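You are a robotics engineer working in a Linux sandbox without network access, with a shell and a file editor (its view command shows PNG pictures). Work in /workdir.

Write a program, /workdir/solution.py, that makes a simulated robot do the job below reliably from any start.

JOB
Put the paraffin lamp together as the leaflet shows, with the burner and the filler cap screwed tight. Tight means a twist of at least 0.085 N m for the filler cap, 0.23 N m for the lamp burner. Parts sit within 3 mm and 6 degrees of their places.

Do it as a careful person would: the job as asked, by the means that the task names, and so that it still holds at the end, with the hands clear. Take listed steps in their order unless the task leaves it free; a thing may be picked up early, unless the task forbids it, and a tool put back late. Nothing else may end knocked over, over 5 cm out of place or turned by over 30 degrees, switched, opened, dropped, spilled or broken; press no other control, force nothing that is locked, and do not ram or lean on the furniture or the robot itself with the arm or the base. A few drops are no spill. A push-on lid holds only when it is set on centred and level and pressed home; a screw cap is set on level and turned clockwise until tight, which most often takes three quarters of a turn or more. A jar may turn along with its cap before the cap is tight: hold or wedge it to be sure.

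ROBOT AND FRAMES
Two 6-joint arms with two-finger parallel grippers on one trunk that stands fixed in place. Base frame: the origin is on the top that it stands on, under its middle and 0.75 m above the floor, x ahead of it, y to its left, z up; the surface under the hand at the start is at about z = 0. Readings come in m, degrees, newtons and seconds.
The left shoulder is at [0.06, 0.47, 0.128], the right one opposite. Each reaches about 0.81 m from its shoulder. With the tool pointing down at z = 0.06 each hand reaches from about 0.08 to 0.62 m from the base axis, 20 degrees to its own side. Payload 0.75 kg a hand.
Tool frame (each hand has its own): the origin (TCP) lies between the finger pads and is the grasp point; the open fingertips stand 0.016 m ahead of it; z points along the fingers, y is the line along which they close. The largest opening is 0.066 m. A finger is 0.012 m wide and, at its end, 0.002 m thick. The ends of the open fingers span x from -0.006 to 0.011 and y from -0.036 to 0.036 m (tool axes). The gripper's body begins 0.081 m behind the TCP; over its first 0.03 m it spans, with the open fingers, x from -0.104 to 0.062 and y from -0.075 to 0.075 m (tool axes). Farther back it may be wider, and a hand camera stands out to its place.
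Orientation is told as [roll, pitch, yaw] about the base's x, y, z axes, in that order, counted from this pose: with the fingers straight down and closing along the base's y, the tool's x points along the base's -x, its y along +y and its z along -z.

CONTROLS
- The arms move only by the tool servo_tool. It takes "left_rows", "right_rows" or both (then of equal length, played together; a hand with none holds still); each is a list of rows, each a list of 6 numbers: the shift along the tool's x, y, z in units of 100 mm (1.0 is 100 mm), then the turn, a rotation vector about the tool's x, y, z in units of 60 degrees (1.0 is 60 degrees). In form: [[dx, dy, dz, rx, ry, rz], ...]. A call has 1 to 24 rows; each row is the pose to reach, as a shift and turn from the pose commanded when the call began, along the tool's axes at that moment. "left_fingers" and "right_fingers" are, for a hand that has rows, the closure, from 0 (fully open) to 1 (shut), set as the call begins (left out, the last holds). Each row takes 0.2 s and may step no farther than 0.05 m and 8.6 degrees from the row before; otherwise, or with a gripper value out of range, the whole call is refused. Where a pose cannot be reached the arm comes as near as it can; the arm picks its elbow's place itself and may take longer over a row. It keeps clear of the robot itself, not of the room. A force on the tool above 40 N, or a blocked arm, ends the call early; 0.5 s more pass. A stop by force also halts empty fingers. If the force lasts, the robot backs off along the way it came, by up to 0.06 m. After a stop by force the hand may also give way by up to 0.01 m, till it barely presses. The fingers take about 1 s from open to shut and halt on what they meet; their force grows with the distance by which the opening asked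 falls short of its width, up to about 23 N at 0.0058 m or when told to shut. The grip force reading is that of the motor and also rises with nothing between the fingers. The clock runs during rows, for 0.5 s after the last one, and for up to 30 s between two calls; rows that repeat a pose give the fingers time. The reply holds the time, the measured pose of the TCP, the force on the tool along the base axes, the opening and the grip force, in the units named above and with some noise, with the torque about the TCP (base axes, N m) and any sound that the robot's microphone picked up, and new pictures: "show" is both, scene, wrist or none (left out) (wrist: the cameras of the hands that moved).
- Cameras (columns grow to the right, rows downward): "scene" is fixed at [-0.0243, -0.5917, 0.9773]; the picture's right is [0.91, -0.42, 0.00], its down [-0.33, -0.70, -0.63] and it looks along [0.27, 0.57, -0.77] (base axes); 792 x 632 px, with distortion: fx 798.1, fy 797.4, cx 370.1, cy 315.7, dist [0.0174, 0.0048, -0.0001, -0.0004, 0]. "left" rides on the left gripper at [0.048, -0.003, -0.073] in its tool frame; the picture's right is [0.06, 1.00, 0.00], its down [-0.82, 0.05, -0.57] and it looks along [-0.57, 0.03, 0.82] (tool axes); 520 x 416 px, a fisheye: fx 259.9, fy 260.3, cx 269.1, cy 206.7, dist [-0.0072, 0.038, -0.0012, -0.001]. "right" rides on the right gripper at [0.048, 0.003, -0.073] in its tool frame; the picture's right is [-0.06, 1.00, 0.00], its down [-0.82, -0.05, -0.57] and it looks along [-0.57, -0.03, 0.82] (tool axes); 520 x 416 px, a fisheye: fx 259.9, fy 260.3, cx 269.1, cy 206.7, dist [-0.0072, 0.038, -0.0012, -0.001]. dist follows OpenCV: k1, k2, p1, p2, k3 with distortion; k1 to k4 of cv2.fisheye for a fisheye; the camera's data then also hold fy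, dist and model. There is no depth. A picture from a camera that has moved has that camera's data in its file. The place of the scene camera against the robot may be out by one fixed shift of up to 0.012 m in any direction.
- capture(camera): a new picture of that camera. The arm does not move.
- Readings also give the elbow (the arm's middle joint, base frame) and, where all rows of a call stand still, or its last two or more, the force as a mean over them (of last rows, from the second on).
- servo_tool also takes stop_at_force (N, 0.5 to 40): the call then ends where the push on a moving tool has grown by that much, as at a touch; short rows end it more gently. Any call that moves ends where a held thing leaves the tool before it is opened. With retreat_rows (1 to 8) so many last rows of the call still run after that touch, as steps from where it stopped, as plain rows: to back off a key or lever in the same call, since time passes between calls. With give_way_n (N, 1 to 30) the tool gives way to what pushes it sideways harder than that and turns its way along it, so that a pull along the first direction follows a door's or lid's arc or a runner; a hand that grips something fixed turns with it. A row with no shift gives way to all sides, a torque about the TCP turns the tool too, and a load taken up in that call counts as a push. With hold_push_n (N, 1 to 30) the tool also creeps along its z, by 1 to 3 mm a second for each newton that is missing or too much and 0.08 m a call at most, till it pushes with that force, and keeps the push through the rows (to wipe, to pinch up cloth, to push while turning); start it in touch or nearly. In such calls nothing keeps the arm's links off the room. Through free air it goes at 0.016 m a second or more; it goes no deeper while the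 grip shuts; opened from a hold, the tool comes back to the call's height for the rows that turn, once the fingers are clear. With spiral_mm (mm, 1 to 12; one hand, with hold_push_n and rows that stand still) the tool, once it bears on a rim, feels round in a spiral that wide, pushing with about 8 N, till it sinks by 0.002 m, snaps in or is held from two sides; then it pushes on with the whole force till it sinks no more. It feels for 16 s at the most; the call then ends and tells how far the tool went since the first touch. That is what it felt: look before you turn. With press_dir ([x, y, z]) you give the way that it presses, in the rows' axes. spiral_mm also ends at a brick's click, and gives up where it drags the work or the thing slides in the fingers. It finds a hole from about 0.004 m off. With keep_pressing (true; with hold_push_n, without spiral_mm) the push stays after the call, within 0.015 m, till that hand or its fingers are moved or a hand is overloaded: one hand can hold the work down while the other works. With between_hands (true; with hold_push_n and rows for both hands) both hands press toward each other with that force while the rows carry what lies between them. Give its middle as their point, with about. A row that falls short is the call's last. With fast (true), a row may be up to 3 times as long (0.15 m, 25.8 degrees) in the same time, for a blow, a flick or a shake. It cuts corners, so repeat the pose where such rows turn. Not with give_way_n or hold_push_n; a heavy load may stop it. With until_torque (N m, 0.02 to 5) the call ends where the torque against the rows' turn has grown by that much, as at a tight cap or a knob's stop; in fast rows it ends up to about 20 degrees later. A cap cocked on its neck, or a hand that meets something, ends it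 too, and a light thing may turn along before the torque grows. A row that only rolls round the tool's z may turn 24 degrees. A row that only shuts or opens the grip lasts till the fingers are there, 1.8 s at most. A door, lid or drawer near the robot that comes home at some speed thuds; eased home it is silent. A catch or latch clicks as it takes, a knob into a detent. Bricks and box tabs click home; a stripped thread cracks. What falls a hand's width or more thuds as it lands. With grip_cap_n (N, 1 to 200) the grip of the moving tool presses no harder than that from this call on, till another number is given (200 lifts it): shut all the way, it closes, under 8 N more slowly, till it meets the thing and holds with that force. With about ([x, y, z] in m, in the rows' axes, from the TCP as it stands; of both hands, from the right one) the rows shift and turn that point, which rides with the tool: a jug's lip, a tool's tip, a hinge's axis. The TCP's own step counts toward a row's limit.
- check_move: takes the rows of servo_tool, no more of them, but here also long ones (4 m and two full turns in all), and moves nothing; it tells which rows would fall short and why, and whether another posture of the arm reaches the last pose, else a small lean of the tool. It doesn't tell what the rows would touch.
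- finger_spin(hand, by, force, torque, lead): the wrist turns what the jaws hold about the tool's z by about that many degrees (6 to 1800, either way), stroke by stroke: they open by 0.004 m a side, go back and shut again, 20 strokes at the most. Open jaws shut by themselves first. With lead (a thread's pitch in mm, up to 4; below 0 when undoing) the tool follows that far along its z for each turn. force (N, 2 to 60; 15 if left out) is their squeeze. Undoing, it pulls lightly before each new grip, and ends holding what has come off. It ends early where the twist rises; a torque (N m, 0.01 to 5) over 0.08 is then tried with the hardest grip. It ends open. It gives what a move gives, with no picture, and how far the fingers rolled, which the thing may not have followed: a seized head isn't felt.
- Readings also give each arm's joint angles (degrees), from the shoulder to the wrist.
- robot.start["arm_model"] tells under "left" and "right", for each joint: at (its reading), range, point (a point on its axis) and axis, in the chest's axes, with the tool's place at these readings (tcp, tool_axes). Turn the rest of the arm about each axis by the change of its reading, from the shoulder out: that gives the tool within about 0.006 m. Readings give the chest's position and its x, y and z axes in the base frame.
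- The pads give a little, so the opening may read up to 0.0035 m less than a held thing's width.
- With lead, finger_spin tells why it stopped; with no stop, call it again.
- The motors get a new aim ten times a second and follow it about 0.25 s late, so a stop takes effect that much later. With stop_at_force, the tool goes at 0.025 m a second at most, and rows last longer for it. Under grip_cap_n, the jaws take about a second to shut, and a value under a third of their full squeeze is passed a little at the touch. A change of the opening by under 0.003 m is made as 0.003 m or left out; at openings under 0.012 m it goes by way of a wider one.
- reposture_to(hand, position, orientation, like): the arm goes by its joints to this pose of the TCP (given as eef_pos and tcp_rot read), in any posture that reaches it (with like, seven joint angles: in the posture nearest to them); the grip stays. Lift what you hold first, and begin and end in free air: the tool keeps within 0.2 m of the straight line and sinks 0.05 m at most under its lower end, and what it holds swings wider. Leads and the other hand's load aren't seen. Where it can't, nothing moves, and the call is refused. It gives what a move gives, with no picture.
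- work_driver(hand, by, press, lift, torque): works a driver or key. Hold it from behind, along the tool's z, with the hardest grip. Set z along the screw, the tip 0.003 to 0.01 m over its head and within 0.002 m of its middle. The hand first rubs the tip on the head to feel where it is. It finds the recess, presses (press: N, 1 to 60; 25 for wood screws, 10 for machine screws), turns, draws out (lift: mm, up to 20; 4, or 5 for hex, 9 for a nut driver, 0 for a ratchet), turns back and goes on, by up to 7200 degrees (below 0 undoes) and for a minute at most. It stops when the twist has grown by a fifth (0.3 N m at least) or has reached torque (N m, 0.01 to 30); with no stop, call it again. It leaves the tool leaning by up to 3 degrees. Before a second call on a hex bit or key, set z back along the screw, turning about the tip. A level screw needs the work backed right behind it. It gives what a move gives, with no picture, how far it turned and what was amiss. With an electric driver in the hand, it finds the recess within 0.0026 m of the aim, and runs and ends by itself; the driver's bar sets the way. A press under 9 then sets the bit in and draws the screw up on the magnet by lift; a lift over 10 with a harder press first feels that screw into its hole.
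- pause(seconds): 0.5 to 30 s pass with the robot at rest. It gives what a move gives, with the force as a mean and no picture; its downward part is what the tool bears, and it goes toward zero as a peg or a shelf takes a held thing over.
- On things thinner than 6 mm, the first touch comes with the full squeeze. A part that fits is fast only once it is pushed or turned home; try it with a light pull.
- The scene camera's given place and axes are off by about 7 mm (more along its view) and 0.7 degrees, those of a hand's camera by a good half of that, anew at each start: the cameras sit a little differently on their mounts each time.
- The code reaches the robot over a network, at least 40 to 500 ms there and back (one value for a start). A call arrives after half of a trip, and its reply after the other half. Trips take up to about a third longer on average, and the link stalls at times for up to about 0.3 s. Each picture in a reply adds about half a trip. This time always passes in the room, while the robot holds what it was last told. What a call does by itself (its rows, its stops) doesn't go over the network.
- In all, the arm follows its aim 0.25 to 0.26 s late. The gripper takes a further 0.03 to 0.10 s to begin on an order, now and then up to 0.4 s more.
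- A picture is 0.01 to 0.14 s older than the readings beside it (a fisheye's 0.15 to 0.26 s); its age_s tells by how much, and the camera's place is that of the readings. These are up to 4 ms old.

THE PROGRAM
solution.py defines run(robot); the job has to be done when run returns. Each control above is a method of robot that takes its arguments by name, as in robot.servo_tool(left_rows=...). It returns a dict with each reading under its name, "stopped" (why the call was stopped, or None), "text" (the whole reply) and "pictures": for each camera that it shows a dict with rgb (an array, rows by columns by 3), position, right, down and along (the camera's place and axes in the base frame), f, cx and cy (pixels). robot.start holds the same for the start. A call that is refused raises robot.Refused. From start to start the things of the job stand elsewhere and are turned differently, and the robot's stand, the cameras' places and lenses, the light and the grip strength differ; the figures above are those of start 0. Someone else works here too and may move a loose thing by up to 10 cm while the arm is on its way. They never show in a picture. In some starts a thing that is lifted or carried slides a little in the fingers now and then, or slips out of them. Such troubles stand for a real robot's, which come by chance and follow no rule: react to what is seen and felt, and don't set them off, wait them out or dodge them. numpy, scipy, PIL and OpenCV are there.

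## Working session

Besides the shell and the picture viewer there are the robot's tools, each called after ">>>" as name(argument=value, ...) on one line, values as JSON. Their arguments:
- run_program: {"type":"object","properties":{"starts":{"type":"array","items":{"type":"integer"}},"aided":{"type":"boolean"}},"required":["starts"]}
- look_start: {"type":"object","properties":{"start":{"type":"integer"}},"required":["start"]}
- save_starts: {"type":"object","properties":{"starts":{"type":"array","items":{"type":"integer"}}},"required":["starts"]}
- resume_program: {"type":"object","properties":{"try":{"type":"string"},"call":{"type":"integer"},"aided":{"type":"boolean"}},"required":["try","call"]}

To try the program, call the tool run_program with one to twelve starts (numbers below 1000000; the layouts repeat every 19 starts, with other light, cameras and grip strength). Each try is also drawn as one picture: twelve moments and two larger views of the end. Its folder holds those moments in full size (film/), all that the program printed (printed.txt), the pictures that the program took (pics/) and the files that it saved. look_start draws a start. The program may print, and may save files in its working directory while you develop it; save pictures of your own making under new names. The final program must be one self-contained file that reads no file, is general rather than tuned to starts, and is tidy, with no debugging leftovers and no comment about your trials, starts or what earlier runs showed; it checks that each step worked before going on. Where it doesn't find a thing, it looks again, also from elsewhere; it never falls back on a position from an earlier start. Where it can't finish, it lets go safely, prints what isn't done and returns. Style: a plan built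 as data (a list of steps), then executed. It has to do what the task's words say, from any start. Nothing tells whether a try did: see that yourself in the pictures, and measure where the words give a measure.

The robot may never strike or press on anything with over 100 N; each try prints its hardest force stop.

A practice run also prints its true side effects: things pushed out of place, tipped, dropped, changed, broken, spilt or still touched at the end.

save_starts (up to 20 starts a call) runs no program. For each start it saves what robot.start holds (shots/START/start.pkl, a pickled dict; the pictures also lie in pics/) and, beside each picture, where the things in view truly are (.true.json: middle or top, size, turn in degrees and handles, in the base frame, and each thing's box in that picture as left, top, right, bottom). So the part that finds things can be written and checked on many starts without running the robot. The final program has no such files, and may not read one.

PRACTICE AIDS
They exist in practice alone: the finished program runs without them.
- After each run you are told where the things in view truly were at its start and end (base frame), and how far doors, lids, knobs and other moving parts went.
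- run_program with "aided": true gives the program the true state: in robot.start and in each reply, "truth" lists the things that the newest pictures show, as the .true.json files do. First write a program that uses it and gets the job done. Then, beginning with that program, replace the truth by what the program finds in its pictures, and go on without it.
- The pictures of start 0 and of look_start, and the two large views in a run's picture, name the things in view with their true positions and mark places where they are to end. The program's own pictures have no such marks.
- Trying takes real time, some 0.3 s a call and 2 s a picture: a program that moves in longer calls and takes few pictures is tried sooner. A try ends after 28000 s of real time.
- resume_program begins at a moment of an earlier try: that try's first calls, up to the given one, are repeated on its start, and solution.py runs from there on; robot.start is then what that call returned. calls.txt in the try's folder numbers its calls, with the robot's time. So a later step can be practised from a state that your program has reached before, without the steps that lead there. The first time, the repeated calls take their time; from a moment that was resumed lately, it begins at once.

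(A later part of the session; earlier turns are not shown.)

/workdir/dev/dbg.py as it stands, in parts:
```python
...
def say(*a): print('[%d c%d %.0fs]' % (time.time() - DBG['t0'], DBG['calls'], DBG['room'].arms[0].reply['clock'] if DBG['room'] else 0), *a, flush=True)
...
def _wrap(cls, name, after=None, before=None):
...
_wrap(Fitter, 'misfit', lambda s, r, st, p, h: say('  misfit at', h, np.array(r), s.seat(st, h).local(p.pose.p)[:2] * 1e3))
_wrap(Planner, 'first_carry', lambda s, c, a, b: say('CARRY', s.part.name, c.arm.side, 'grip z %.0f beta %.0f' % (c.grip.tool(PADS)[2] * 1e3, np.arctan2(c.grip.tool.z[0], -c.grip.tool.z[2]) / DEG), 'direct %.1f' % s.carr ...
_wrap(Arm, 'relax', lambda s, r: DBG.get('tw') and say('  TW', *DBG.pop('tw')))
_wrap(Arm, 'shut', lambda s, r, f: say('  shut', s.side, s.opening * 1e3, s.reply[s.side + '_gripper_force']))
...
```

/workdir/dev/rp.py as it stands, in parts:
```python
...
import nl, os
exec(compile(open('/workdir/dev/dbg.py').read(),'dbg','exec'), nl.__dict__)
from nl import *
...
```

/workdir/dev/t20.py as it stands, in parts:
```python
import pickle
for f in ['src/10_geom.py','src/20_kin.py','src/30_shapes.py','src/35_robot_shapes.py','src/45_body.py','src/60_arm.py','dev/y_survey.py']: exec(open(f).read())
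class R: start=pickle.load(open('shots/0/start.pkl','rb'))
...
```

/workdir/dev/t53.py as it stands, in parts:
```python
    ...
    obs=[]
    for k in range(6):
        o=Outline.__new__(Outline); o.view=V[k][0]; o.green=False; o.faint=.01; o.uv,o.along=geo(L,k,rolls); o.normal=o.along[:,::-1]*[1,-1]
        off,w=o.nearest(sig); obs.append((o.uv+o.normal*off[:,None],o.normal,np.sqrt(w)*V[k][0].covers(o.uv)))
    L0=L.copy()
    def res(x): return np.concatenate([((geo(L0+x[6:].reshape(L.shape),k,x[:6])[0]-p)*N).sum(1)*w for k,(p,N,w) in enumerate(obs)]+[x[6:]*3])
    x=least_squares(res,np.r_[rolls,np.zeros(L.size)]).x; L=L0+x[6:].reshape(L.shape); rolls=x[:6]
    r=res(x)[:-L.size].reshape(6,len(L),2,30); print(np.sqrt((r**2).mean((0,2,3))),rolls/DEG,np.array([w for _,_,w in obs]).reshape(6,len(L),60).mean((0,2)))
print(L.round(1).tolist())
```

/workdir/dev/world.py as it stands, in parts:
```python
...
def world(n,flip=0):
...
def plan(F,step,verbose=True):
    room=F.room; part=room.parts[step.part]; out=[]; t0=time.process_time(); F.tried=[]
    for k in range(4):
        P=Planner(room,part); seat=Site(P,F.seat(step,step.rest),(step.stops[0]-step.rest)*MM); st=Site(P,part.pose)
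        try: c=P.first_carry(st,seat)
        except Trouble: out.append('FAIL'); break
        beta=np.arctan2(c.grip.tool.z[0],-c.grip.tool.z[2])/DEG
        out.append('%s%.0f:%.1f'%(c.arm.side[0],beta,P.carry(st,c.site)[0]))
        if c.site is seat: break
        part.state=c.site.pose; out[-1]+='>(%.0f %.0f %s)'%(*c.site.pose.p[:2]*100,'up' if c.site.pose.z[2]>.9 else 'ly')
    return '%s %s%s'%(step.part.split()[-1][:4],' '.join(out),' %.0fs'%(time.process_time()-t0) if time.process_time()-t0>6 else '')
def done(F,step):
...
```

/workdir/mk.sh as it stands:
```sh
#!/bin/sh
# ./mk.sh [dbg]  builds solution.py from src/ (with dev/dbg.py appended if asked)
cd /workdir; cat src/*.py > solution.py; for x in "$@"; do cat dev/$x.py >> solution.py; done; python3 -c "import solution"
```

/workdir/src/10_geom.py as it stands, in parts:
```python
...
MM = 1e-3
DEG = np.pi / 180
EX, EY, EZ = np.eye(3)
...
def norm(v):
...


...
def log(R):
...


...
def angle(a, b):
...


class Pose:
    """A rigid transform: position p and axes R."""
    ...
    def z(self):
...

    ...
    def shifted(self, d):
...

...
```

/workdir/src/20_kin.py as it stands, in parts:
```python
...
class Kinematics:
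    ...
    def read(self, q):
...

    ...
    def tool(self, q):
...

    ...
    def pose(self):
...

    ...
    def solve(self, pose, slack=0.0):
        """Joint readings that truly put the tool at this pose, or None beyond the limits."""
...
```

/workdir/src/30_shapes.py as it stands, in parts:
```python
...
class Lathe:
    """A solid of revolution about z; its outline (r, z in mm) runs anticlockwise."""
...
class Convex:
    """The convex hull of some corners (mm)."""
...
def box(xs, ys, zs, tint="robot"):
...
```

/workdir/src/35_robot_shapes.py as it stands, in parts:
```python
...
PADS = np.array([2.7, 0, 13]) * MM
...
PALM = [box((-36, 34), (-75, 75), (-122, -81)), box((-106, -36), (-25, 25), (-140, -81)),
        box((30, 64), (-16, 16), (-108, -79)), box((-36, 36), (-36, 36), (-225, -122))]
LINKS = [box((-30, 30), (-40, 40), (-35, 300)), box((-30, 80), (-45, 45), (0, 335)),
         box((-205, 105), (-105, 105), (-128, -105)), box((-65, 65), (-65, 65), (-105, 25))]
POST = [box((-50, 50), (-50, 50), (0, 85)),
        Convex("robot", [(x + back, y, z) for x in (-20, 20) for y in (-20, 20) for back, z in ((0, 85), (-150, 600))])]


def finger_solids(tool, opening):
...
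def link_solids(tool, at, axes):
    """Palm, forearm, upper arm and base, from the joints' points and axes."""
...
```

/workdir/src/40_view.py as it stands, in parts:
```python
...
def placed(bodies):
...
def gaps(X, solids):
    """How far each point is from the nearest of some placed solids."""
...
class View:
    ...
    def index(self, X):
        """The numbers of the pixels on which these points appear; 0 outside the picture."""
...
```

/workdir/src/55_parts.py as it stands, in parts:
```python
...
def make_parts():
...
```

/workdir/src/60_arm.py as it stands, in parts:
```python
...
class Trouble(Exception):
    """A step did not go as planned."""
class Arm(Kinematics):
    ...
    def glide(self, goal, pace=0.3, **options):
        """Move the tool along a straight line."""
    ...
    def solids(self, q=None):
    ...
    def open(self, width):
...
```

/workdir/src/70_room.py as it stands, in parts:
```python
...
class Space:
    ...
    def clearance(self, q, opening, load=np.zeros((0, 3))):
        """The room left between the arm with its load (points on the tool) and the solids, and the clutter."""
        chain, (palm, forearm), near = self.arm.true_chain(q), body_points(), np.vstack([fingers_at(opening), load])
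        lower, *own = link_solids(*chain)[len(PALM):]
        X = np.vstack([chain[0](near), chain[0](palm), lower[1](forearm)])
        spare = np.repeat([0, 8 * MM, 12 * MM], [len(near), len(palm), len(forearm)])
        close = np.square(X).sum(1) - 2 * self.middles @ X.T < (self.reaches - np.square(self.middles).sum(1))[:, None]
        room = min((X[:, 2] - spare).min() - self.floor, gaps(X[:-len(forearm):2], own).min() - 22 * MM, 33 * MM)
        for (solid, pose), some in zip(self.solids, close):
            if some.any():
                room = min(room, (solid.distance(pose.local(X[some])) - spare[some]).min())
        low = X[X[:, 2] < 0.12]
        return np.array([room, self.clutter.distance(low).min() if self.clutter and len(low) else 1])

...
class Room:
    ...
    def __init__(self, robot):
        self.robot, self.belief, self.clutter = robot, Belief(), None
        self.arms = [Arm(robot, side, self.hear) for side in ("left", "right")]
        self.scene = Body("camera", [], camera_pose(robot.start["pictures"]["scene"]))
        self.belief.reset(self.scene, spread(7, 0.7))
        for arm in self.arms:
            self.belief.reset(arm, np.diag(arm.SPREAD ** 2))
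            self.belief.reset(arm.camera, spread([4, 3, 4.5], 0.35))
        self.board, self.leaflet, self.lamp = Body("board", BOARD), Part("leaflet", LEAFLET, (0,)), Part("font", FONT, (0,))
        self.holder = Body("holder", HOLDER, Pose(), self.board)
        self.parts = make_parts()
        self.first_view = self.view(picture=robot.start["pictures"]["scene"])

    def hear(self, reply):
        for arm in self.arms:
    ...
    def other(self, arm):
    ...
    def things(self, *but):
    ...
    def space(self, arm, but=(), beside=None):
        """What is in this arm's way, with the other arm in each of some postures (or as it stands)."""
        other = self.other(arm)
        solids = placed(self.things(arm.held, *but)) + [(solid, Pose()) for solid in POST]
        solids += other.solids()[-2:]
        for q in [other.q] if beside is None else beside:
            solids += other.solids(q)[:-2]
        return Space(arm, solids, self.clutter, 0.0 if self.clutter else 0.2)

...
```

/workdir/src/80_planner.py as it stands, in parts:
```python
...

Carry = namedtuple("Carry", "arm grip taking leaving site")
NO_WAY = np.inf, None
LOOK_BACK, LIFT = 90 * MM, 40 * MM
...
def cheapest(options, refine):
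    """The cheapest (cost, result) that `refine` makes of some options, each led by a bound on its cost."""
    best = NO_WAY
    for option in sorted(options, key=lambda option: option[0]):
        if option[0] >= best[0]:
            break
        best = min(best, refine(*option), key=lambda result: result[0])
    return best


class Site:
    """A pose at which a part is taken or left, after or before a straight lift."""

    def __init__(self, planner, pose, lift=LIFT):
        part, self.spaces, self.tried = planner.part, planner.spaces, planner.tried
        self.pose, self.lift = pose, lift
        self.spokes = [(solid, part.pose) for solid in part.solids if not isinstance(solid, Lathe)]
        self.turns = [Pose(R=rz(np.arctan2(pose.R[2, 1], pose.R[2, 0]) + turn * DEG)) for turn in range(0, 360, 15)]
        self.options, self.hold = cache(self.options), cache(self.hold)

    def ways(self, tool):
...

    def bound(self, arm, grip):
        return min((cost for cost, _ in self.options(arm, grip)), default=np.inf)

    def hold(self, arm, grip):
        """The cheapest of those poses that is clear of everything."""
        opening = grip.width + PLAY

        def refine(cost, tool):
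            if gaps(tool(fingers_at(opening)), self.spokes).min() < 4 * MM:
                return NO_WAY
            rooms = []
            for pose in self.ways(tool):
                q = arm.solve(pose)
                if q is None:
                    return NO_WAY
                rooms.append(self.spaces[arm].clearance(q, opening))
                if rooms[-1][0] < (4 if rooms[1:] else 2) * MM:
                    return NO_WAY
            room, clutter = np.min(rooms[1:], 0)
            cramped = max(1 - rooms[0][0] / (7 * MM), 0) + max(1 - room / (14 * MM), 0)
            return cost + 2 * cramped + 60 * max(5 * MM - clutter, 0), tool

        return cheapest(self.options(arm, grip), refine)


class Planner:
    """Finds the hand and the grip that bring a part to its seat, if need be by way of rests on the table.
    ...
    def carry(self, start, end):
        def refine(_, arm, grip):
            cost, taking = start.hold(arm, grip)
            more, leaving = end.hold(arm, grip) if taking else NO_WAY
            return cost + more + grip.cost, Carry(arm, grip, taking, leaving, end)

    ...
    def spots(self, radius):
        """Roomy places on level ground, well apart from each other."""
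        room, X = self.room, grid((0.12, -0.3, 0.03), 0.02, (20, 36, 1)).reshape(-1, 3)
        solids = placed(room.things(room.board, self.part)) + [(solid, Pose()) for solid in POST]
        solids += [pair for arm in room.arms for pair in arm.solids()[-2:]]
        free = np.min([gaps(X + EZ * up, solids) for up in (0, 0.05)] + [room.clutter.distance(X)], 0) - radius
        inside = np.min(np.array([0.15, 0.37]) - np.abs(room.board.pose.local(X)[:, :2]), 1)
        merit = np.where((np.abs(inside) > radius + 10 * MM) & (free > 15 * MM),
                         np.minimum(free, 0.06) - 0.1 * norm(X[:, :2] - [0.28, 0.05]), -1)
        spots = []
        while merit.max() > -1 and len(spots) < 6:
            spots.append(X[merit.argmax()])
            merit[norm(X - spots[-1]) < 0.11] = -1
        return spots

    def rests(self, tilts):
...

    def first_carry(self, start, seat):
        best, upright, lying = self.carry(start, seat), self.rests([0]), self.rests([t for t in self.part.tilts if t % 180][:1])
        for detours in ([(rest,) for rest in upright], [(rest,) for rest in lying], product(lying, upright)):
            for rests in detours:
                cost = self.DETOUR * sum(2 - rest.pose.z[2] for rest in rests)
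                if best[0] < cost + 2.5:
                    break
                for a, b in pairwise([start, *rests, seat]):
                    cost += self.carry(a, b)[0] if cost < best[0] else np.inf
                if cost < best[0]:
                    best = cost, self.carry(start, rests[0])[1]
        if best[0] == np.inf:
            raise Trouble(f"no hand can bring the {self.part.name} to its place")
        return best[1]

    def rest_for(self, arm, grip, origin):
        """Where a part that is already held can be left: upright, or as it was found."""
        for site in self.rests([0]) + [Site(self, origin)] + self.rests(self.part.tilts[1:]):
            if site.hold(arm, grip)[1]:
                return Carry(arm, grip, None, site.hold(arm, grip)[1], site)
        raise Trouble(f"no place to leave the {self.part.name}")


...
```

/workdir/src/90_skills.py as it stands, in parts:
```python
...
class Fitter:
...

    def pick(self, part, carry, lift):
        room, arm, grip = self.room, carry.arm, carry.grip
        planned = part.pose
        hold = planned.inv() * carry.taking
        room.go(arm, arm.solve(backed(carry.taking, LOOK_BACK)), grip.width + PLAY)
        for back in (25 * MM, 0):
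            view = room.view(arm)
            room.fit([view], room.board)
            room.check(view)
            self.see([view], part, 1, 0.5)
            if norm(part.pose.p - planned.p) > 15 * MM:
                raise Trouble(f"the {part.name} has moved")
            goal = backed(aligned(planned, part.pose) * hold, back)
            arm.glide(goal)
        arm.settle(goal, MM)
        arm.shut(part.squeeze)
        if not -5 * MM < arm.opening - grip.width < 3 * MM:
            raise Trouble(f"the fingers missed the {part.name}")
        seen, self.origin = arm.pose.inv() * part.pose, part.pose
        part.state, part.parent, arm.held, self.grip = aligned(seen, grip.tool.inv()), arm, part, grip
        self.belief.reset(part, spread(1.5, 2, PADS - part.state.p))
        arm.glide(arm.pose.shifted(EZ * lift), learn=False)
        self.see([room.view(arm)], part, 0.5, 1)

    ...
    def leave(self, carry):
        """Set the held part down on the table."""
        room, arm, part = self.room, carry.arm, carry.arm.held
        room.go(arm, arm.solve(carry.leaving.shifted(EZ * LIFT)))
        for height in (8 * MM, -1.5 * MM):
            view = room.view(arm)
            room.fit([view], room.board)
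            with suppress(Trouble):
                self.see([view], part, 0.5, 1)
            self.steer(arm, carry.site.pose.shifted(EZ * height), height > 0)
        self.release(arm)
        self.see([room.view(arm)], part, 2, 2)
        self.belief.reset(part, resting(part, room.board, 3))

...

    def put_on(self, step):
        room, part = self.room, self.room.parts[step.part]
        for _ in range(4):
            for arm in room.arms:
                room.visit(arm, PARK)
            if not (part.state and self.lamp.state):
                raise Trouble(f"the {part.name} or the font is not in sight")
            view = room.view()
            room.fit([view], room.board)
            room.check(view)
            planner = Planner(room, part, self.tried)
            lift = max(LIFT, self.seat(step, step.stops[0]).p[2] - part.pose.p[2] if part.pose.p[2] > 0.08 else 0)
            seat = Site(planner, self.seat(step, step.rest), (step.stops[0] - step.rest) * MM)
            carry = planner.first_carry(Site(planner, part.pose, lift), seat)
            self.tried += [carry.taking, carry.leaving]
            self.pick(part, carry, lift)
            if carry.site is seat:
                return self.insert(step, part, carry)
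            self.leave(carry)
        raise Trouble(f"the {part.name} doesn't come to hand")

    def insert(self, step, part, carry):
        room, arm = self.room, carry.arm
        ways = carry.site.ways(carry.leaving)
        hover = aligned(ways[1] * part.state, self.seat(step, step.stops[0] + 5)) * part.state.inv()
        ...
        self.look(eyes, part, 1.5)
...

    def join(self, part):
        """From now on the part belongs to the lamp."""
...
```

View /workdir/shots/17/pics/000_scene.png

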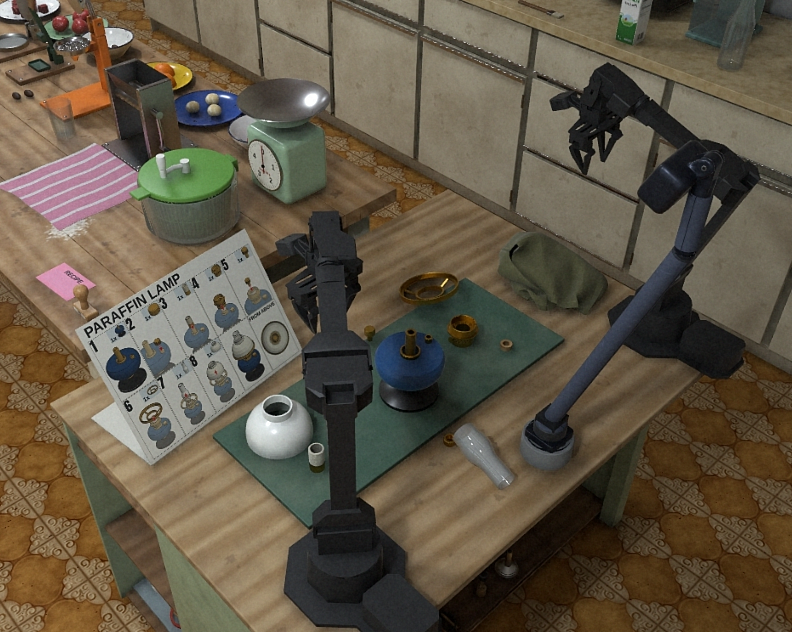

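```bash
cd /workdir && python3 - <<'E'
import re
def sub(f,a,b,c=1):
    s=open(f).read(); assert s.count(a)>=1,(f,a); open(f,'w').write(s.replace(a,b) if c==0 else s.replace(a,b,c))
f='src/35_robot_shapes.py'
sub(f,'''LINKS = [box((-30, 30), (-40, 40), (-35, 300)), box((-30, 80), (-45, 45), (0, 335)),
         box((-205, 105), (-105, 105), (-128, -105)), box((-65, 65), (-65, 65), (-105, 25))]
''','''LINKS = [box((-30, 30), (-40, 40), (-35, 300)), box((-30, 80), (-45, 45), (0, 335)),
         Convex("robot", [(x, side * y, z) for x, y in ((105, 45), (45, 105), (-45, 105), (-205, 65))
                          for side in (-1, 1) for z in (-128, -105)]), box((-65, 65), (-65, 65), (-105, 25))]
# The robot refuses to bring a hand into this space around an arm's base.
KEEP_OUT = Lathe("robot", [(0, 0), (118, 0), (118, 78), (104, 92), (60, 92), (60, 150), (0, 150)])
''')
f='src/70_room.py'
sub(f,'''        lower, *own = link_solids(*chain)[len(PALM):]
''','''        lower, upper = link_solids(*chain)[len(PALM):][:2]
''')
sub(f,"gaps(X[:-len(forearm):2], own).min() - 22 * MM, 33 * MM)","gaps(X[:-len(forearm):2], [upper]).min() - 8 * MM, 33 * MM)")
sub(f,'''        solids = placed(self.things(arm.held, *but)) + [(solid, Pose()) for solid in POST]
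        solids += other.solids()[-2:]
''','''        solids = placed(self.things(arm.held, *but)) + self.fixtures
''')
sub(f,'''        self.parts = make_parts()
''','''        self.parts = make_parts()
        self.fixtures = [(solid, Pose()) for solid in POST]
        self.fixtures += [(KEEP_OUT, Pose(arm.shoulder * [1, 1, 0])) for arm in self.arms]
''')
f='src/80_planner.py'
sub(f,'''        solids = placed(room.things(room.board, self.part)) + [(solid, Pose()) for solid in POST]
        solids += [pair for arm in room.arms for pair in arm.solids()[-2:]]
''','''        solids = placed(room.things(room.board, self.part)) + room.fixtures
''')
sub(f,'''        self.options, self.hold = cache(self.options), cache(self.hold)
''','''        self.options, self.holds = cache(self.options), {}
''')
sub(f,'''    def bound(self, arm, grip):
        return min((cost for cost, _ in self.options(arm, grip)), default=np.inf)
''','''    def bound(self, arm, grip):
        options = [self.holds[arm, grip]] if (arm, grip) in self.holds else self.options(arm, grip)
        return min((cost for cost, _ in options), default=np.inf)
''')
sub(f,'''        return cheapest(self.options(arm, grip), refine)
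''','''        if (arm, grip) not in self.holds:
            self.holds[arm, grip] = cheapest(self.options(arm, grip), refine)
        return self.holds[arm, grip]
''')
sub(f,'''Carry = namedtuple("Carry", "arm grip taking leaving site")''','''Carry = namedtuple("Carry", "part arm grip taking leaving start end")''')
sub(f,"Carry(arm, grip, taking, leaving, end)","Carry(self.part, arm, grip, taking, leaving, start, end)")
sub(f,'''    def first_carry(self, start, seat):
        best, upright, lying = self.carry(start, seat), self.rests([0]), self.rests([t for t in self.part.tilts if t % 180][:1])
''','''    def toward(self, start, seat):
        """The cost of the best way to the seat, and its first carry."""
        best, upright = self.carry(start, seat), self.rests([0])
        lying = self.rests([tilt for tilt in self.part.tilts if tilt % 180][:1])
''')
sub(f,'''        if best[0] == np.inf:
            raise Trouble(f"no hand can bring the {self.part.name} to its place")
        return best[1]
''','''        return best

    def aside(self):
        """The cost of the best carry to a roomy place, upright or as the part lies, and that carry."""
        start, lies = Site(self, self.part.pose), angle(self.part.pose.z, EZ) / DEG
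        sites = self.rests({0, min(self.part.tilts, key=lambda tilt: abs(tilt - lies))})
        options = [(1 - site.pose.z[2], site) for site in sites if norm(site.pose.p - start.pose.p) > 0.07]
        return cheapest(options, lambda cost, site: (cost + self.carry(start, site)[0], self.carry(start, site)[1]))
''')
sub(f,"return Carry(arm, grip, None, site.hold(arm, grip)[1], site)","return Carry(self.part, arm, grip, None, site.hold(arm, grip)[1], None, site)")
f='src/90_skills.py'
sub(f,'''    def pick(self, part, carry, lift):
        room, arm, grip = self.room, carry.arm, carry.grip
''','''    def pick(self, carry):
        room, part, arm, grip = self.room, carry.part, carry.arm, carry.grip
''')
sub(f,"arm.glide(arm.pose.shifted(EZ * lift), learn=False)","arm.glide(arm.pose.shifted(EZ * carry.start.lift), learn=False)")
sub(f,"carry.site.pose.shifted","carry.end.pose.shifted")
sub(f,"ways = carry.site.ways(carry.leaving)","ways = carry.end.ways(carry.leaving)")
sub(f,'''    def put_on(self, step):
        room, part = self.room, self.room.parts[step.part]
        for _ in range(4):
''','''    def choose(self, step, part):
        """The next carry, and whether it ends on the seat; a part that is hemmed in is first given room."""
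        planner, above = Planner(self.room, part, self.tried), self.seat(step, step.stops[0]).p[2]
        start = Site(planner, part.pose, max(LIFT, above - part.pose.p[2]) if part.pose.p[2] > 0.08 else LIFT)
        seat = Site(planner, self.seat(step, step.rest), (step.stops[0] - step.rest) * MM)
        cost, carry = planner.toward(start, seat)
        if cost == np.inf:
            near = [other for other in self.room.parts.values()
                    if other.state and gaps(part.pose(part.points), placed([other])).min() < 0.09]
            cost, carry = cheapest([(0, other) for other in near],
                                   lambda _, other: Planner(self.room, other, self.tried).aside())
        if cost == np.inf:
            raise Trouble(f"no hand can bring the {part.name} to its place")
        self.tried += [carry.taking, carry.leaving]
        return carry, carry.end is seat

    def put_on(self, step):
        room, part = self.room, self.room.parts[step.part]
        for _ in range(6):
''')
s=open(f).read(); a=s.index("            planner = Planner(room, part, self.tried)\n            lift ="); b=s.index("            self.leave(carry)\n        raise")
s=s[:a]+'''            carry, last = self.choose(step, part)
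            self.pick(carry)
            if last:
                return self.insert(step, part, carry)
'''+s[b:]; open(f,'w').write(s)
f='dev/dbg.py'
s=open(f).read(); a=s.index("_wrap(Planner, 'first_carry'"); b=s.index("_wrap(Arm, 'relax'")
s=s[:a]+'''def _chosen(s, r, step, part):
    c = r[0]; say('CARRY', c.part.name, c.arm.side, 'grip z %.0f beta %.0f' % (c.grip.tool(PADS)[2] * 1e3, np.arctan2(c.grip.tool.z[0], -c.grip.tool.z[2]) / DEG), 'cost %.1f+%.1f' % (c.start.hold(c.arm, c.grip)[0], c.end.hold(c.arm, c.grip)[0]), 'to seat' if r[1] else 'to rest %s %s' % (c.end.pose.p * 1e3, c.end.pose.z), 'q', c.arm.solve(c.taking) / DEG, c.arm.solve(c.leaving) / DEG)
_wrap(Fitter, 'choose', _chosen, lambda s, a, b: say('plan', b.name))
'''+s[b:]; open(f,'w').write(s)
f='dev/world.py'
s=open(f).read(); a=s.index("    for k in range(4):"); b=s.index("    return '%s %s%s'")
s=s[:a]+'''    for k in range(6):
        try: c,last=F.choose(step,part)
        except Trouble: out.append('FAIL'); break
        beta=np.arctan2(c.grip.tool.z[0],-c.grip.tool.z[2])/DEG
        out.append('%s%s%.0f:%.1f'%('' if c.part is part else '['+c.part.name+']',c.arm.side[0],beta,c.start.hold(c.arm,c.grip)[0]+c.end.hold(c.arm,c.grip)[0]+c.grip.cost))
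        if last: break
        c.part.state=c.end.pose; out[-1]+='>(%.0f %.0f %s)'%(*c.end.pose.p[:2]*100,'up' if c.end.pose.z[2]>.9 else 'ly' if c.end.pose.z[2]>-.9 else 'dn')
    else: out.append('FAIL-LOOP')
'''+s[b:]; open(f,'w').write(s)
E
export OMP_NUM_THREADS=1; (python3 dev/world.py 3 13 17 4 12 > tmp/w1.txt 2>&1 &  python3 dev/world.py 2 5 7 10 16 > tmp/w2.txt 2>&1; wait); cat tmp/w1.txt tmp/w2.txt
```

```text
3 cap l11:1.0 | wick l-79:3.4 | (flip wick l-56:2.2) | burn r23:0.3 | spre r23:0.3 | ring r11:0.1 | chim l23:0.3 | shad l34:1.0
13 cap l-11:1.0 | wick l-90:3.4 | (flip wick l-79:2.8) | burn l11:0.1 | spre r23:0.4 | ring r11:0.2 | chim l23:0.4 | shad l34:1.0
17 cap [chimney]l-56:2.3>(22 24 up) l146:6.4>(14 16 ly) r-68:5.2 16s | wick l0:0.5 | burn l23:0.3 | spre l11:0.1 | ring r23:0.3 | chim l11:0.2 | shad l23:0.5
4 cap r146:7.6>(14 -14 ly) r-68:2.5 11s | wick r23:0.9 | burn r23:0.3 | spre l11:0.1 | ring r11:0.1 | chim l23:0.3 | shad l34:1.0
12 cap l-11:1.1 | wick r-79:3.3 | (flip wick r-68:2.6) | burn r23:0.3 | spre r23:0.3 | ring r11:0.1 | chim l23:0.3 | shad l34:1.0
2 cap l11:1.1 | wick r23:0.9 | burn l11:0.2 | spre r23:0.3 | ring r11:0.1 | chim l68:2.7 | (flip chim l-56:2.1) | shad l34:1.0
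5 cap l11:1.0 | wick l11:0.6 | burn r23:0.3 | spre r23:0.3 | ring r11:0.1 | chim r101:2.5>(33 -11 ly) r56:1.8 | (flip chim r-56:2.0) | shad l34:1.0
7 cap r23:1.5 | wick l11:0.6 | burn r23:0.4 | spre l-68:4.4 | (flip spre l-68:2.8) | ring r11:0.1 | chim l23:0.3 | shad l34:1.0
10 cap l11:1.0 | wick l0:0.5 | burn l11:0.2 | spre l11:0.2 | ring r23:0.4 | chim l-68:2.2 | (flip chim r90:2.2>(33 -7 ly) r56:1.8) | shad l23:0.5
16 cap l11:1.0 | wick l68:2.6 | (flip wick l-45:2.2) | burn r23:0.3 | spre r23:0.3 | ring r11:0.1 | chim l23:0.3 | shad l34:1.0
```

```bash
cd /workdir && ./mk.sh dbg && cat dev/lg.sh
```

```text
#!/bin/sh
# dev/lg.sh RUN from-regex n
grep -v "settled\|see font\|stops so far" /workdir/runs/$1/log.txt | sed 's/terr//; s/filler cap/cap/; s/flame //; s/^\[[0-9]* /[/; s/  */ /g; s/\[ /[/g; s/array//g' | grep -m1 -A$3 "$2" | cut -c1-${4:-150}
```

>>> run_program(starts=[3,12,13,17], aided=true)

```text
start 3: the program ran to its end; ended at 1436 s after 647 calls; force stops 0; side effects: none; picture: runs/028_start3/film.png
truly, at the start (base frame, m): round wick middle [0.136, 0.317, 0.015], turned 90.0 degrees; flame spreader middle [0.371, -0.125, 0.03], turned -91.0 degrees; shade ring middle [0.395, -0.26, 0.026], turned -168.0 degrees; lamp chimney middle [0.211, 0.176, 0.079], turned -135.0 degrees; opal lamp shade middle [0.363, 0.318, 0.052], turned 119.0 degrees; filler cap middle [0.403, 0.142, 0.019], turned 42.0 degrees; lamp burner middle [0.49, -0.081, 0.032], turned -170.0 degrees; lamp font middle [0.29, 0.04, 0.095], turned -90.0 degrees; khaki shorts middle [0.341, -0.474, 0.034], its own corners (two of the hem, then the upper outer ends) [[0.351, -0.428, 0.001], [0.222, -0.437, 0.001], [0.223, -0.541, 0.006], [0.371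, -0.567, 0.002]], the middle of its top edge [0.265, -0.494, 0.001], 18% lying open; lamp board middle [0.32, 0.04, 0.012], turned -90.0 degrees; paraffin lamp leaflet middle [0.619, 0.287, 0.133], turned -88.0 degrees
truly, at the end (base frame, m): shade ring middle [0.286, 0.043, 0.168], turned -102.0 degrees; lamp chimney middle [0.286, 0.043, 0.221], turned -134.0 degrees; opal lamp shade middle [0.285, 0.043, 0.213], turned 65.0 degrees; filler cap middle [0.283, -0.009, 0.128], turned 36.0 degrees; lamp burner middle [0.286, 0.044, 0.145], turned -162.0 degrees; khaki shorts middle [0.341, -0.474, 0.034], its own corners (two of the hem, then the upper outer ends) [[0.351, -0.428, 0.001], [0.222, -0.437, 0.001], [0.223, -0.541, 0.006], [0.371, -0.567, 0.002]], the middle of its top edge [0.265, -0.494, 0.001], 18% lying open
The lamp is put together.

[1002 c647 1436s] END mem 591 cpu 66

start 12: the program ran to its end; ended at 1297 s after 677 calls; force stops 0; side effects: none; picture: runs/028_start12/film.png
truly, at the start (base frame, m): round wick middle [0.127, -0.071, 0.015], turned 89.0 degrees; flame spreader middle [0.323, -0.093, 0.03], turned 156.0 degrees; shade ring middle [0.442, -0.173, 0.026], turned 72.0 degrees; lamp chimney middle [0.141, 0.264, 0.067], turned 131.0 degrees; opal lamp shade middle [0.344, 0.291, 0.052], turned -180.0 degrees; filler cap middle [0.415, 0.104, 0.019], turned 16.0 degrees; lamp burner middle [0.151, -0.24, 0.032], turned 105.0 degrees; lamp font middle [0.29, 0.04, 0.095], turned -90.0 degrees; lamp board middle [0.32, 0.04, 0.012], turned -90.0 degrees; khaki shorts middle [0.341, -0.474, 0.034], its own corners (two of the hem, then the upper outer ends) [[0.351, -0.428, 0.001], [0.222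, -0.437, 0.001], [0.223, -0.541, 0.006], [0.371, -0.567, 0.002]], the middle of its top edge [0.265, -0.494, 0.001], 18% lying open; paraffin lamp leaflet middle [0.615, 0.295, 0.133], turned -87.0 degrees
truly, at the end (base frame, m): flame spreader middle [0.288, 0.042, 0.175], turned 163.0 degrees; shade ring middle [0.288, 0.042, 0.168], turned 137.0 degrees; lamp chimney middle [0.289, 0.042, 0.221], turned 140.0 degrees; opal lamp shade middle [0.289, 0.043, 0.213], turned 149.0 degrees; filler cap middle [0.287, -0.009, 0.129], turned -161.0 degrees; lamp burner middle [0.289, 0.042, 0.145], turned 27.0 degrees; khaki shorts middle [0.341, -0.474, 0.034], its own corners (two of the hem, then the upper outer ends) [[0.351, -0.428, 0.001], [0.222, -0.437, 0.001], [0.223, -0.541, 0.006], [0.371, -0.567, 0.002]], the middle of its top edge [0.265, -0.494, 0.001], 18% lying open
burner: the fingers missed the burner
The lamp is put together.

[892 c677 1297s] END mem 591 cpu 76

start 13: the program ran to its end; ended at 1455 s after 741 calls; force stops 0; side effects: none; picture: runs/028_start13/film.png
truly, at the start (base frame, m): round wick middle [0.12, -0.043, 0.015], turned 92.0 degrees; flame spreader middle [0.183, -0.184, 0.03], turned 103.0 degrees; shade ring middle [0.465, -0.098, 0.026], turned -90.0 degrees; lamp chimney middle [0.43, 0.042, 0.079], turned 46.0 degrees; opal lamp shade middle [0.33, 0.376, 0.052], turned 154.0 degrees; filler cap middle [0.192, 0.37, 0.019], turned 130.0 degrees; lamp burner middle [0.17, 0.177, 0.037], turned -143.0 degrees; khaki shorts middle [0.341, -0.474, 0.034], its own corners (two of the hem, then the upper outer ends) [[0.351, -0.428, 0.001], [0.222, -0.437, 0.001], [0.223, -0.541, 0.006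], [0.371, -0.567, 0.002]], the middle of its top edge [0.265, -0.494, 0.001], 18% lying open; paraffin lamp leaflet middle [0.61, 0.329, 0.133], turned -86.0 degrees; lamp font middle [0.29, 0.04, 0.095], turned -90.0 degrees; lamp board middle [0.32, 0.04, 0.012], turned -90.0 degrees
truly, at the end (base frame, m): shade ring middle [0.289, 0.042, 0.168], turned -92.0 degrees; lamp chimney middle [0.289, 0.043, 0.221], turned 77.0 degrees; opal lamp shade middle [0.289, 0.043, 0.213], turned 101.0 degrees; filler cap middle [0.289, -0.01, 0.128], turned -89.0 degrees; lamp burner middle [0.289, 0.043, 0.145], turned -149.0 degrees; khaki shorts middle [0.341, -0.474, 0.034], its own corners (two of the hem, then the upper outer ends) [[0.351, -0.428, 0.001], [0.222, -0.437, 0.001], [0.223, -0.541, 0.006], [0.371, -0.567, 0.002]], the middle of its top edge [0.265, -0.494, 0.001], 18% lying open; paraffin lamp leaflet middle [0.61, 0.329, 0.133], turned -86.0 degrees
burner: the fingers missed the burner
flame spreader: the flame spreader has moved
The lamp is put together.

[1002 c741 1455s] END mem 597 cpu 98

start 17: the program ran to its end; ended at 2106 s after 834 calls; force stops 0; side effects: none; picture: runs/028_start17/film.png
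truly, at the start (base frame, m): round wick middle [0.265, 0.36, 0.039], turned 149.0 degrees; flame spreader middle [0.46, 0.043, 0.03], turned 15.0 degrees; shade ring middle [0.482, -0.168, 0.023], turned -120.0 degrees; lamp chimney middle [0.058, 0.117, 0.026], turned -82.0 degrees; opal lamp shade middle [0.38, 0.36, 0.052], turned -90.0 degrees; filler cap middle [0.141, 0.123, 0.007], turned 167.0 degrees; lamp burner middle [0.322, -0.106, 0.037], turned 175.0 degrees; lamp font middle [0.29, 0.09, 0.095], turned -90.0 degrees; khaki shorts middle [0.341, -0.424, 0.034], its own corners (two of the hem, then the upper outer ends) [[0.351, -0.378, 0.001], [0.222, -0.387, 0.001], [0.223, -0.491, 0.006], [0.371, -0.517, 0.002]], the middle of its top edge [0.265, -0.444, 0.001], 18% lying open; lamp board middle [0.32, 0.09, 0.012], turned -90.0 degrees; paraffin lamp leaflet middle [0.609, 0.389, 0.133], turned -83.0 degrees
truly, at the end (base frame, m): round wick middle [0.289, 0.092, 0.147], turned 126.0 degrees; flame spreader middle [0.288, 0.091, 0.175], turned 6.0 degrees; shade ring middle [0.289, 0.092, 0.168], turned -32.0 degrees; lamp chimney middle [0.287, 0.092, 0.221], turned -161.0 degrees; opal lamp shade middle [0.29, 0.09, 0.213], turned 73.0 degrees; filler cap middle [0.286, 0.04, 0.128], turned -3.0 degrees; lamp burner middle [0.289, 0.093, 0.145], turned 146.0 degrees; khaki shorts middle [0.341, -0.424, 0.034], its own corners (two of the hem, then the upper outer ends) [[0.351, -0.378, 0.001], [0.222, -0.387, 0.001], [0.223, -0.491, 0.006], [0.371, -0.517, 0.002]], the middle of its top edge [0.265, -0.444, 0.001], 18% lying open; paraffin lamp leaflet middle [0.609, 0.389, 0.133], turned -83.0 degrees
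burner: the left arm stopped: stopped in row 8 (left hand): the held thing left the tool; the commanded pose is now the measured one
burner: the burner has moved
shade: the left arm stopped: stopped in row 8 (left hand): the held thing left the tool; the commanded pose is now the measured one
The lamp is put together.

[1347 c834 2105s] END mem 629 cpu 150
```

```bash
cd /workdir && cp solution.py old/sol_028.py; for s in 3 12 13 17; do echo == $s; grep "TW\|STROKE" runs/028_start$s/log.txt | sed 's/^\[[0-9]* //' | awk '{n=split($0,a," "); if (n>14) {s=a[1] a[2] " .."; for(i=n-9;i<=n;i++) s=s " " a[i]; print s} else print}' | grep -B1 "STROKE\|^$" | cut -c1-150; grep "TW" runs/028_start$s/log.txt | tail -1 | rev | cut -c1-120 | rev; done; dev/lg.sh 028_start12 "STROKE" 400 | grep -B14 -A8 "missed" | cut -c1-170
```

```text
== 3
c73 202s] STROKE left 90
--
c210 446s]   TW 20:0.15 6:0.19 2:0.23
c330 719s] STROKE left 250
== 12
c78 184s] STROKE left 90
--
c187 345s]   TW 20:0.05 20:0.21 2:0.20
c347 687s] STROKE left 250
== 13
c79 184s] STROKE left 90
--
c219 381s]   TW 2:0.18 2:0.20
c356 632s] STROKE left 250
c395 742s] STROKE left 250
== 17
c166 510s] STROKE left 90
--
c298 756s]   TW 2:0.15 6:0.17 6:0.18 2:0.16 6:0.08 20:0.45 2:0.25
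c502 1301s] STROKE left 250
[c227 438s] see wick #24 sup 0.55 moved [-0. 0.1 0.2] 0.0 [-0.2 -0.7 2.4] tilt 0/1 yaw 111.0
[c227 438s] misfit at 50 [0.5 0.9 0.2] [0. -0.5]
[c233 443s] see wick #25 sup 0.59 moved [-0. 0.2 -0.3] 0.3 [-0.3 -0.2 2.9] tilt 1/0 yaw 111.0
[c233 443s] misfit at 14 [0.7 -1.6 1. ] [0.7 0. ]
[c238 448s] see wick #26 sup 0.59 moved [0.2 -0.2 0. ] 0.4 [0.1 -0.8 1. ] tilt 0/1 yaw 111.0
[c238 448s] misfit at 0 [0.1 0.6 0.3] [0. 0.1]
[c244 456s] see wick #27 sup 0.48 moved [0.2 0.8 0.2] 0.9 [0.1 -0.5 0.7] tilt 1/0 yaw 111.0
[c244 456s] misfit at 0 [0.1 0.3 0.9] [-0.1 0. ]
[c244 456s] JOINED wick ([0.289, 0.041, 0.147], 0, 111.0) ([0.289, 0.041, 0.095], 0, -91.0)
[c250 480s] plan burner
[c250 480s] CARRY burner right grip z 40 beta 23 cost 0.1+0.1 to seat q [65.9 -10.2 135.7 8.9 55.8 -117.1] [65.2 24.5 67.8 1.9 65. 5.5]
[c253 490s] see burner #28 sup 0.53 moved [-0.1 -0.6 -0.4] 1.5 [-2.7 -0.4 -0.7] tilt 18/19 yaw 105.0
[c255 495s] see burner #29 sup 0.44 moved [0.1 0.2 0.3] 0.4 [-2.6 -0.3 -0.5] tilt 18/19 yaw 105.0
[c257 500s] shut right 61.400000000000006 19.8
burner: the fingers missed the burner
[c257 500s] LET GO
[c284 574s] LOCATED board [320. 39.6 0.1] [9.3 8.6 8.9 9.2 6.9 6.1 9.2 9. 9.1 9.2 9. 8.9 9.1 8.8 7.8 8.5 8.8 9.1] mem 591
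 leaflet [615.9 295. 132.2] [0.9 0.4 -0.8] tilt 2/0 yaw -87.0
 font [288.8 40. 95.6] [-0.2 -0.5 0.6] tilt 0/0 yaw -91.0
 burner [147.7 -241.3 31.2] [-2.3 -0.9 -0.8] tilt 19/19 yaw 105.0
 spreader [322.5 -94.1 29.8] [-0.5 -0.7 -0.2] tilt 0/0 yaw 156.0
 shade ring [441.5 -175.2 26.4] [-0.5 -1.7 0.4] tilt 1/0 yaw 72.0
 chimney [140.7 264.2 68.5] [-0.3 0.6 1.5] tilt 0/0 yaw 131.0bash: rev: command not found
bash: rev: command not found
bash: rev: command not found
bash: rev: command not found
bash: rev: command not found
bash: rev: command not found
bash: rev: command not found
bash: rev: command not found
```

View /workdir/runs/028_start17/film.png

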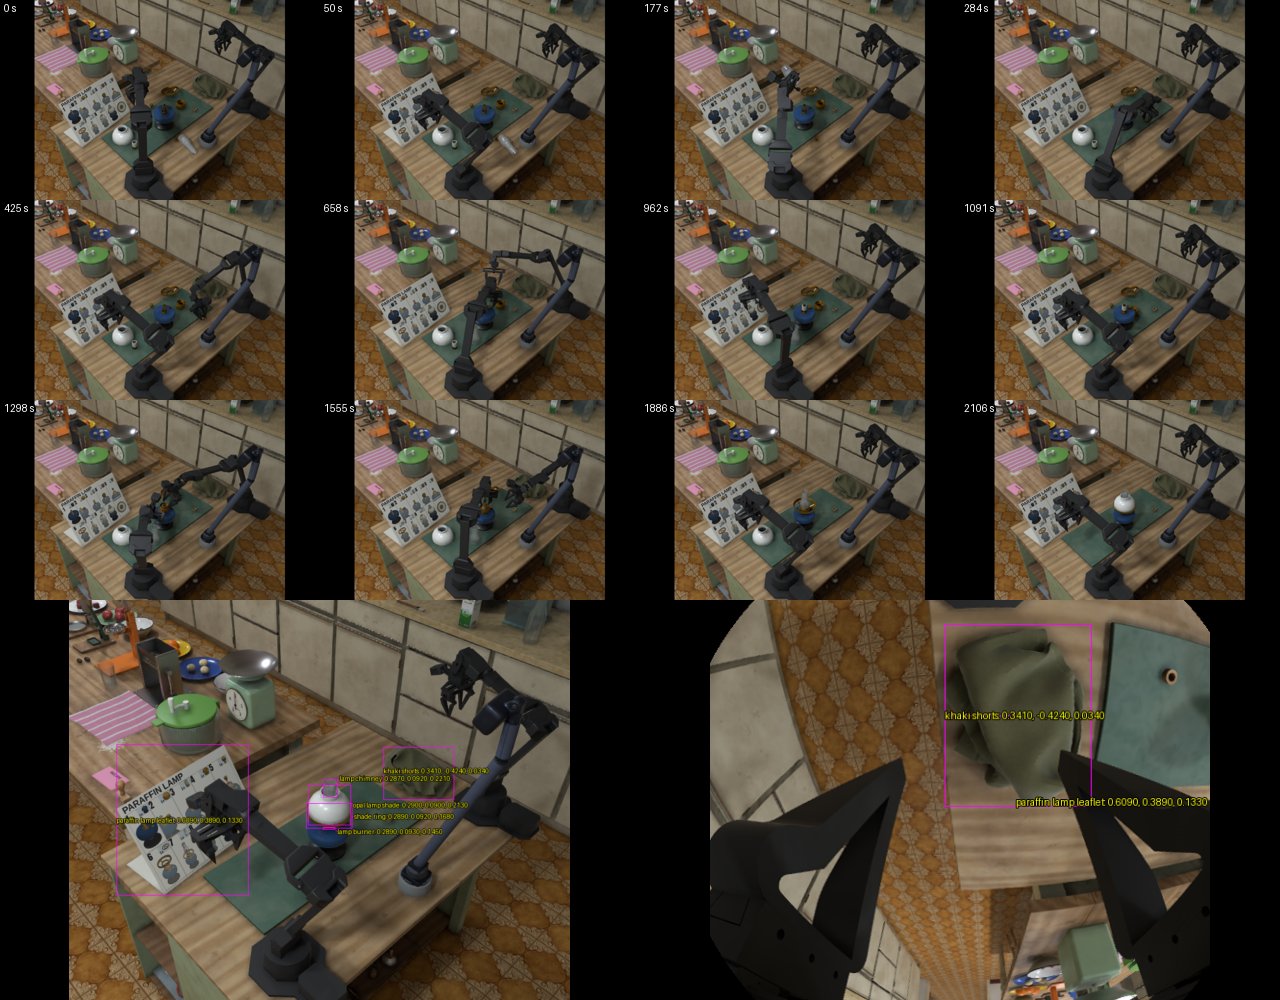

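```bash
cd /workdir && cat > dev/tw.py <<'E'
import sys,re
for r in sys.argv[1:]:
    L=[l for l in open(f'/workdir/runs/{r}/log.txt') if ' TW ' in l or 'STROKE' in l or 'JOINED' in l]
    cur=[]
    for l in L:
        if ' TW ' in l: cur.append([tuple(map(float,x.split(':'))) for x in l.split('TW')[1].split()])
        elif 'JOINED' in l and cur:
            a=[x for c in cur for x in c]; import numpy as np
            print(r,l.split('JOINED')[1].split('(')[0],'turned %.0f med %.2f:'%(sum(x[0] for x in a),np.median([x[1] for x in a])),' | '.join(' '.join('%d:%02d'%(t,v*100) for t,v in c) for c in cur)[-130:]); cur=[]
E
python3 dev/tw.py 028_start3 028_start12 028_start13 028_start17; dev/lg.sh 028_start13 "STROKE left 250" 400 | grep -B12 -A3 "missed" | cut -c1-170; dev/lg.sh 028_start17 "plan burner" 400 | grep -B7 -A14 "left the tool;" | grep -v "^ [a-z]" | cut -c1-170
```

```text
028_start3  filler cap  turned 748 med 0.05: 0:01 20:07 10:07 | 20:06 20:02 20:06 20:00 10:03 | 20:05 20:00 20:05 20:02 10:09 | 20:06 20:04 20:07 20:04 10:05 | 20:15 6:19 2:23
028_start3  burner  turned 1004 med 0.07: 0:07 20:03 20:07 20:07 20:08 10:06 | 20:11 20:06 20:09 20:08 20:11 20:08 20:06 20:11 20:05 20:07 20:08 20:30 6:38 4:43 | 2:42 2:48
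028_start12  filler cap  turned 582 med 0.06:  20:06 20:03 20:03 10:04 | 20:02 20:17 6:12 6:14 6:15 6:19 2:19 2:17 6:11 16:12 | 20:05 20:02 20:06 20:05 10:08 | 20:05 20:21 2:20
028_start12  burner  turned 798 med 0.07: 08 20:07 20:09 20:11 10:14 | 20:09 20:06 20:06 20:04 20:05 20:10 20:07 20:09 20:08 20:06 20:06 20:11 10:09 | 20:06 20:41 6:43 2:46
028_start13  filler cap  turned 724 med 0.04:  20:06 20:03 10:02 | 20:05 20:06 20:03 20:00 10:04 | 20:06 20:03 20:01 20:01 10:08 | 20:07 20:04 20:03 20:11 6:16 4:17 | 2:18 2:20
028_start13  burner  turned 722 med 0.08: :06 20:08 20:05 20:06 20:09 20:10 20:07 20:04 20:05 10:06 | 20:07 20:10 20:08 20:09 20:11 20:09 20:03 20:09 20:07 20:15 20:47 2:50
028_start17  filler cap  turned 764 med 0.06: 5 20:02 20:07 10:07 | 20:02 20:04 20:02 20:06 10:07 | 20:04 20:02 20:05 20:14 6:21 2:16 2:22 | 2:15 6:17 6:18 2:16 6:08 20:45 2:25
028_start17  burner  turned 734 med 0.08: 20:07 20:04 20:07 20:07 20:10 20:06 20:08 10:09 | 20:08 20:08 20:09 20:08 20:08 20:05 20:07 20:10 20:07 20:07 20:33 6:41 6:47 2:47
[c356 632s] STROKE left 250
[c357 636s] WATCH (([-88.7, -247.2, 59.3]), ([58. , -16.6, 129.1, 21.7, 28.1, -27.8])) own [-24.8 69.2 162.9]
[c361 644s] see burner #41 sup 0.52 moved [0.3 0.9 0.2] 1.3 [0.9 0.5 -0.2] tilt 1/0 yaw -142.0
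[c361 644s] misfit at 0 [1. 4.4 1.3] [-1. 0.3]
[c365 653s] shut left 62.300000000000004 19.6
burner: the fingers missed the burner
[c365 653s] LET GO
[c395 742s] LOCATED board [322. 42.7 -0.1] [8.2 9.7 9.5 8.3 4.9 6.2 8.4 8.9 8. 8.4 9.2 9.2 9.1 8.7 8.2 8.8 9.1 8.7] mem 592
 leaflet [613.4 333.6 132.3] [1.3 1.9 -0.7] tilt 0/0 yaw -86.0
[c358 910s] plan burner
[c358 910s] CARRY burner left grip z 40 beta 23 cost 0.1+0.1 to seat q [67.1 45.6 54. -2.7 56.2 7.1] [59.8 1.7 101.3 0.1 52.2 -0. ]
[c362 927s] see burner #51 sup 0.58 moved [1.2 -0.9 -0.1] 0.8 [-1.5 -1.5 -0.5] tilt 1/0 yaw 175.0
[c364 932s] see burner #52 sup 0.49 moved [-0.1 -0. 0. ] 0.4 [-1.7 -1.4 -0.5] tilt 1/0 yaw 175.0
[c367 940s] shut left 57.1 18.9
[c369 943s] see burner #53 sup 0.43 moved [0.2 -0.8 -0.3] 0.7 [-1.6 -0.5 -2.5] tilt 1/0 yaw 174.0
[c369 943s] route left 5
[c370 943s] STOPPED servo_tool stopped in row 8 (left hand): the held thing left the tool; the commanded pose is now the measured one
burner: the left arm stopped: stopped in row 8 (left hand): the held thing left the tool; the commanded pose is now the measured one
[c371 949s] LET GO
[c397 1034s] LOCATED board [317.6 87.3 0.1] [8.6 7.8 8.2 9.3 9.7 8.5 9.6 9.7 9.6 9.7 8.8 9.6 9.7 7.9 5.9 8.7 9.5 9.5 8.8 9.4 9.5 8.8 9.6 9.6 8.8 9.5 9
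[c398 1034s] plan burner
[c398 1034s] CARRY burner left grip z 40 beta 23 cost 0.2+0.2 to seat q [60.7 45.4 54.1 16.4 61.7 -46.8] [53.7 3.7 98.5 15.7 57.1 -41.1]
[c402 1061s] see burner #55 sup 0.54 moved [-0.3 -0.7 0. ] 1.4 [-1.2 -1.7 -0.4] tilt 1/0 yaw 180.0
burner: the burner has moved
[c404 1066s] LET GO
--
[c728 1818s] misfit at 0 [1.4 0.5 0.1] [-1. -0.9]
[c728 1818s] JOINED chimney ([0.287, 0.092, 0.221], 0, -161.0) ([0.288, 0.092, 0.095], 0, -92.0)
[c735 1847s] plan shade
[c735 1847s] CARRY shade left grip z 70 beta 23 cost 0.1+0.3 to seat q [20.8 -12.2 133. -3.3 34.6 9.1] [60.7 0.1 87.9 -0.9 67.3 3. ]
[c738 1856s] see shade #100 sup 0.82 moved [0.1 0.3 -0.1] 0.1 [1.7 1.2 0.4] tilt 0/0 yaw -90.0
[c741 1864s] see shade #101 sup 0.83 moved [0. 0.1 -0.1] 0.1 [1.7 1.2 0.2] tilt 0/0 yaw -90.0
[c743 1870s] shut left 57.2 32.7
[c744 1870s] STOPPED servo_tool stopped in row 8 (left hand): the held thing left the tool; the commanded pose is now the measured one
shade: the left arm stopped: stopped in row 8 (left hand): the held thing left the tool; the commanded pose is now the measured one
[c745 1874s] LET GO
[c770 1952s] LOCATED board [317.5 87.4 0.2] [8.9 9.4 9.6 8.4 9.2 9.8 8.6 9.3 9.3 8.7 9.4 9.7 8.7 9.5 9.2 8.4 9.6 8.6 9.7 9.7 9. 9.5 9.3 9.6] mem 629
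[c771 1952s] plan shade
[c771 1952s] CARRY shade left grip z 70 beta -23 cost 0.1+0.5 to seat q [18.4 15.8 98.5 2.6 85.9 -1.3] [66.4 1.9 86. -12.4 72.1 -144.4]
[c774 1968s] see shade #103 sup 0.79 moved [0.5 0.3 -0.4] 0.4 [2.2 1.2 0.1] tilt 0/0 yaw -90.0
[c776 1975s] see shade #104 sup 0.87 moved [-0.1 0. 0.2] 0.1 [2.2 1.2 0.2] tilt 0/0 yaw -90.0
[c778 1981s] shut left 57.8 33.2
[c780 1984s] see shade #105 sup 0.83 moved [0.1 0.1 -0.4] 0.2 [1.7 1.4 0.7] tilt 0/0 yaw -90.0
[c780 1984s] route left 4
[c786 2011s] WATCH (([54.2, -188.1, 43.5]), ([47.8, 15.4, 73.8, 40.3, 68.9, -63.8])) own [10.4 -5.7 232. ]
[c788 2011s] see shade #106 sup 0.69 moved [0.3 -0. 0.3] 0.3 [-1.6 0.6 1.7] tilt 1/1 yaw 77.0
```

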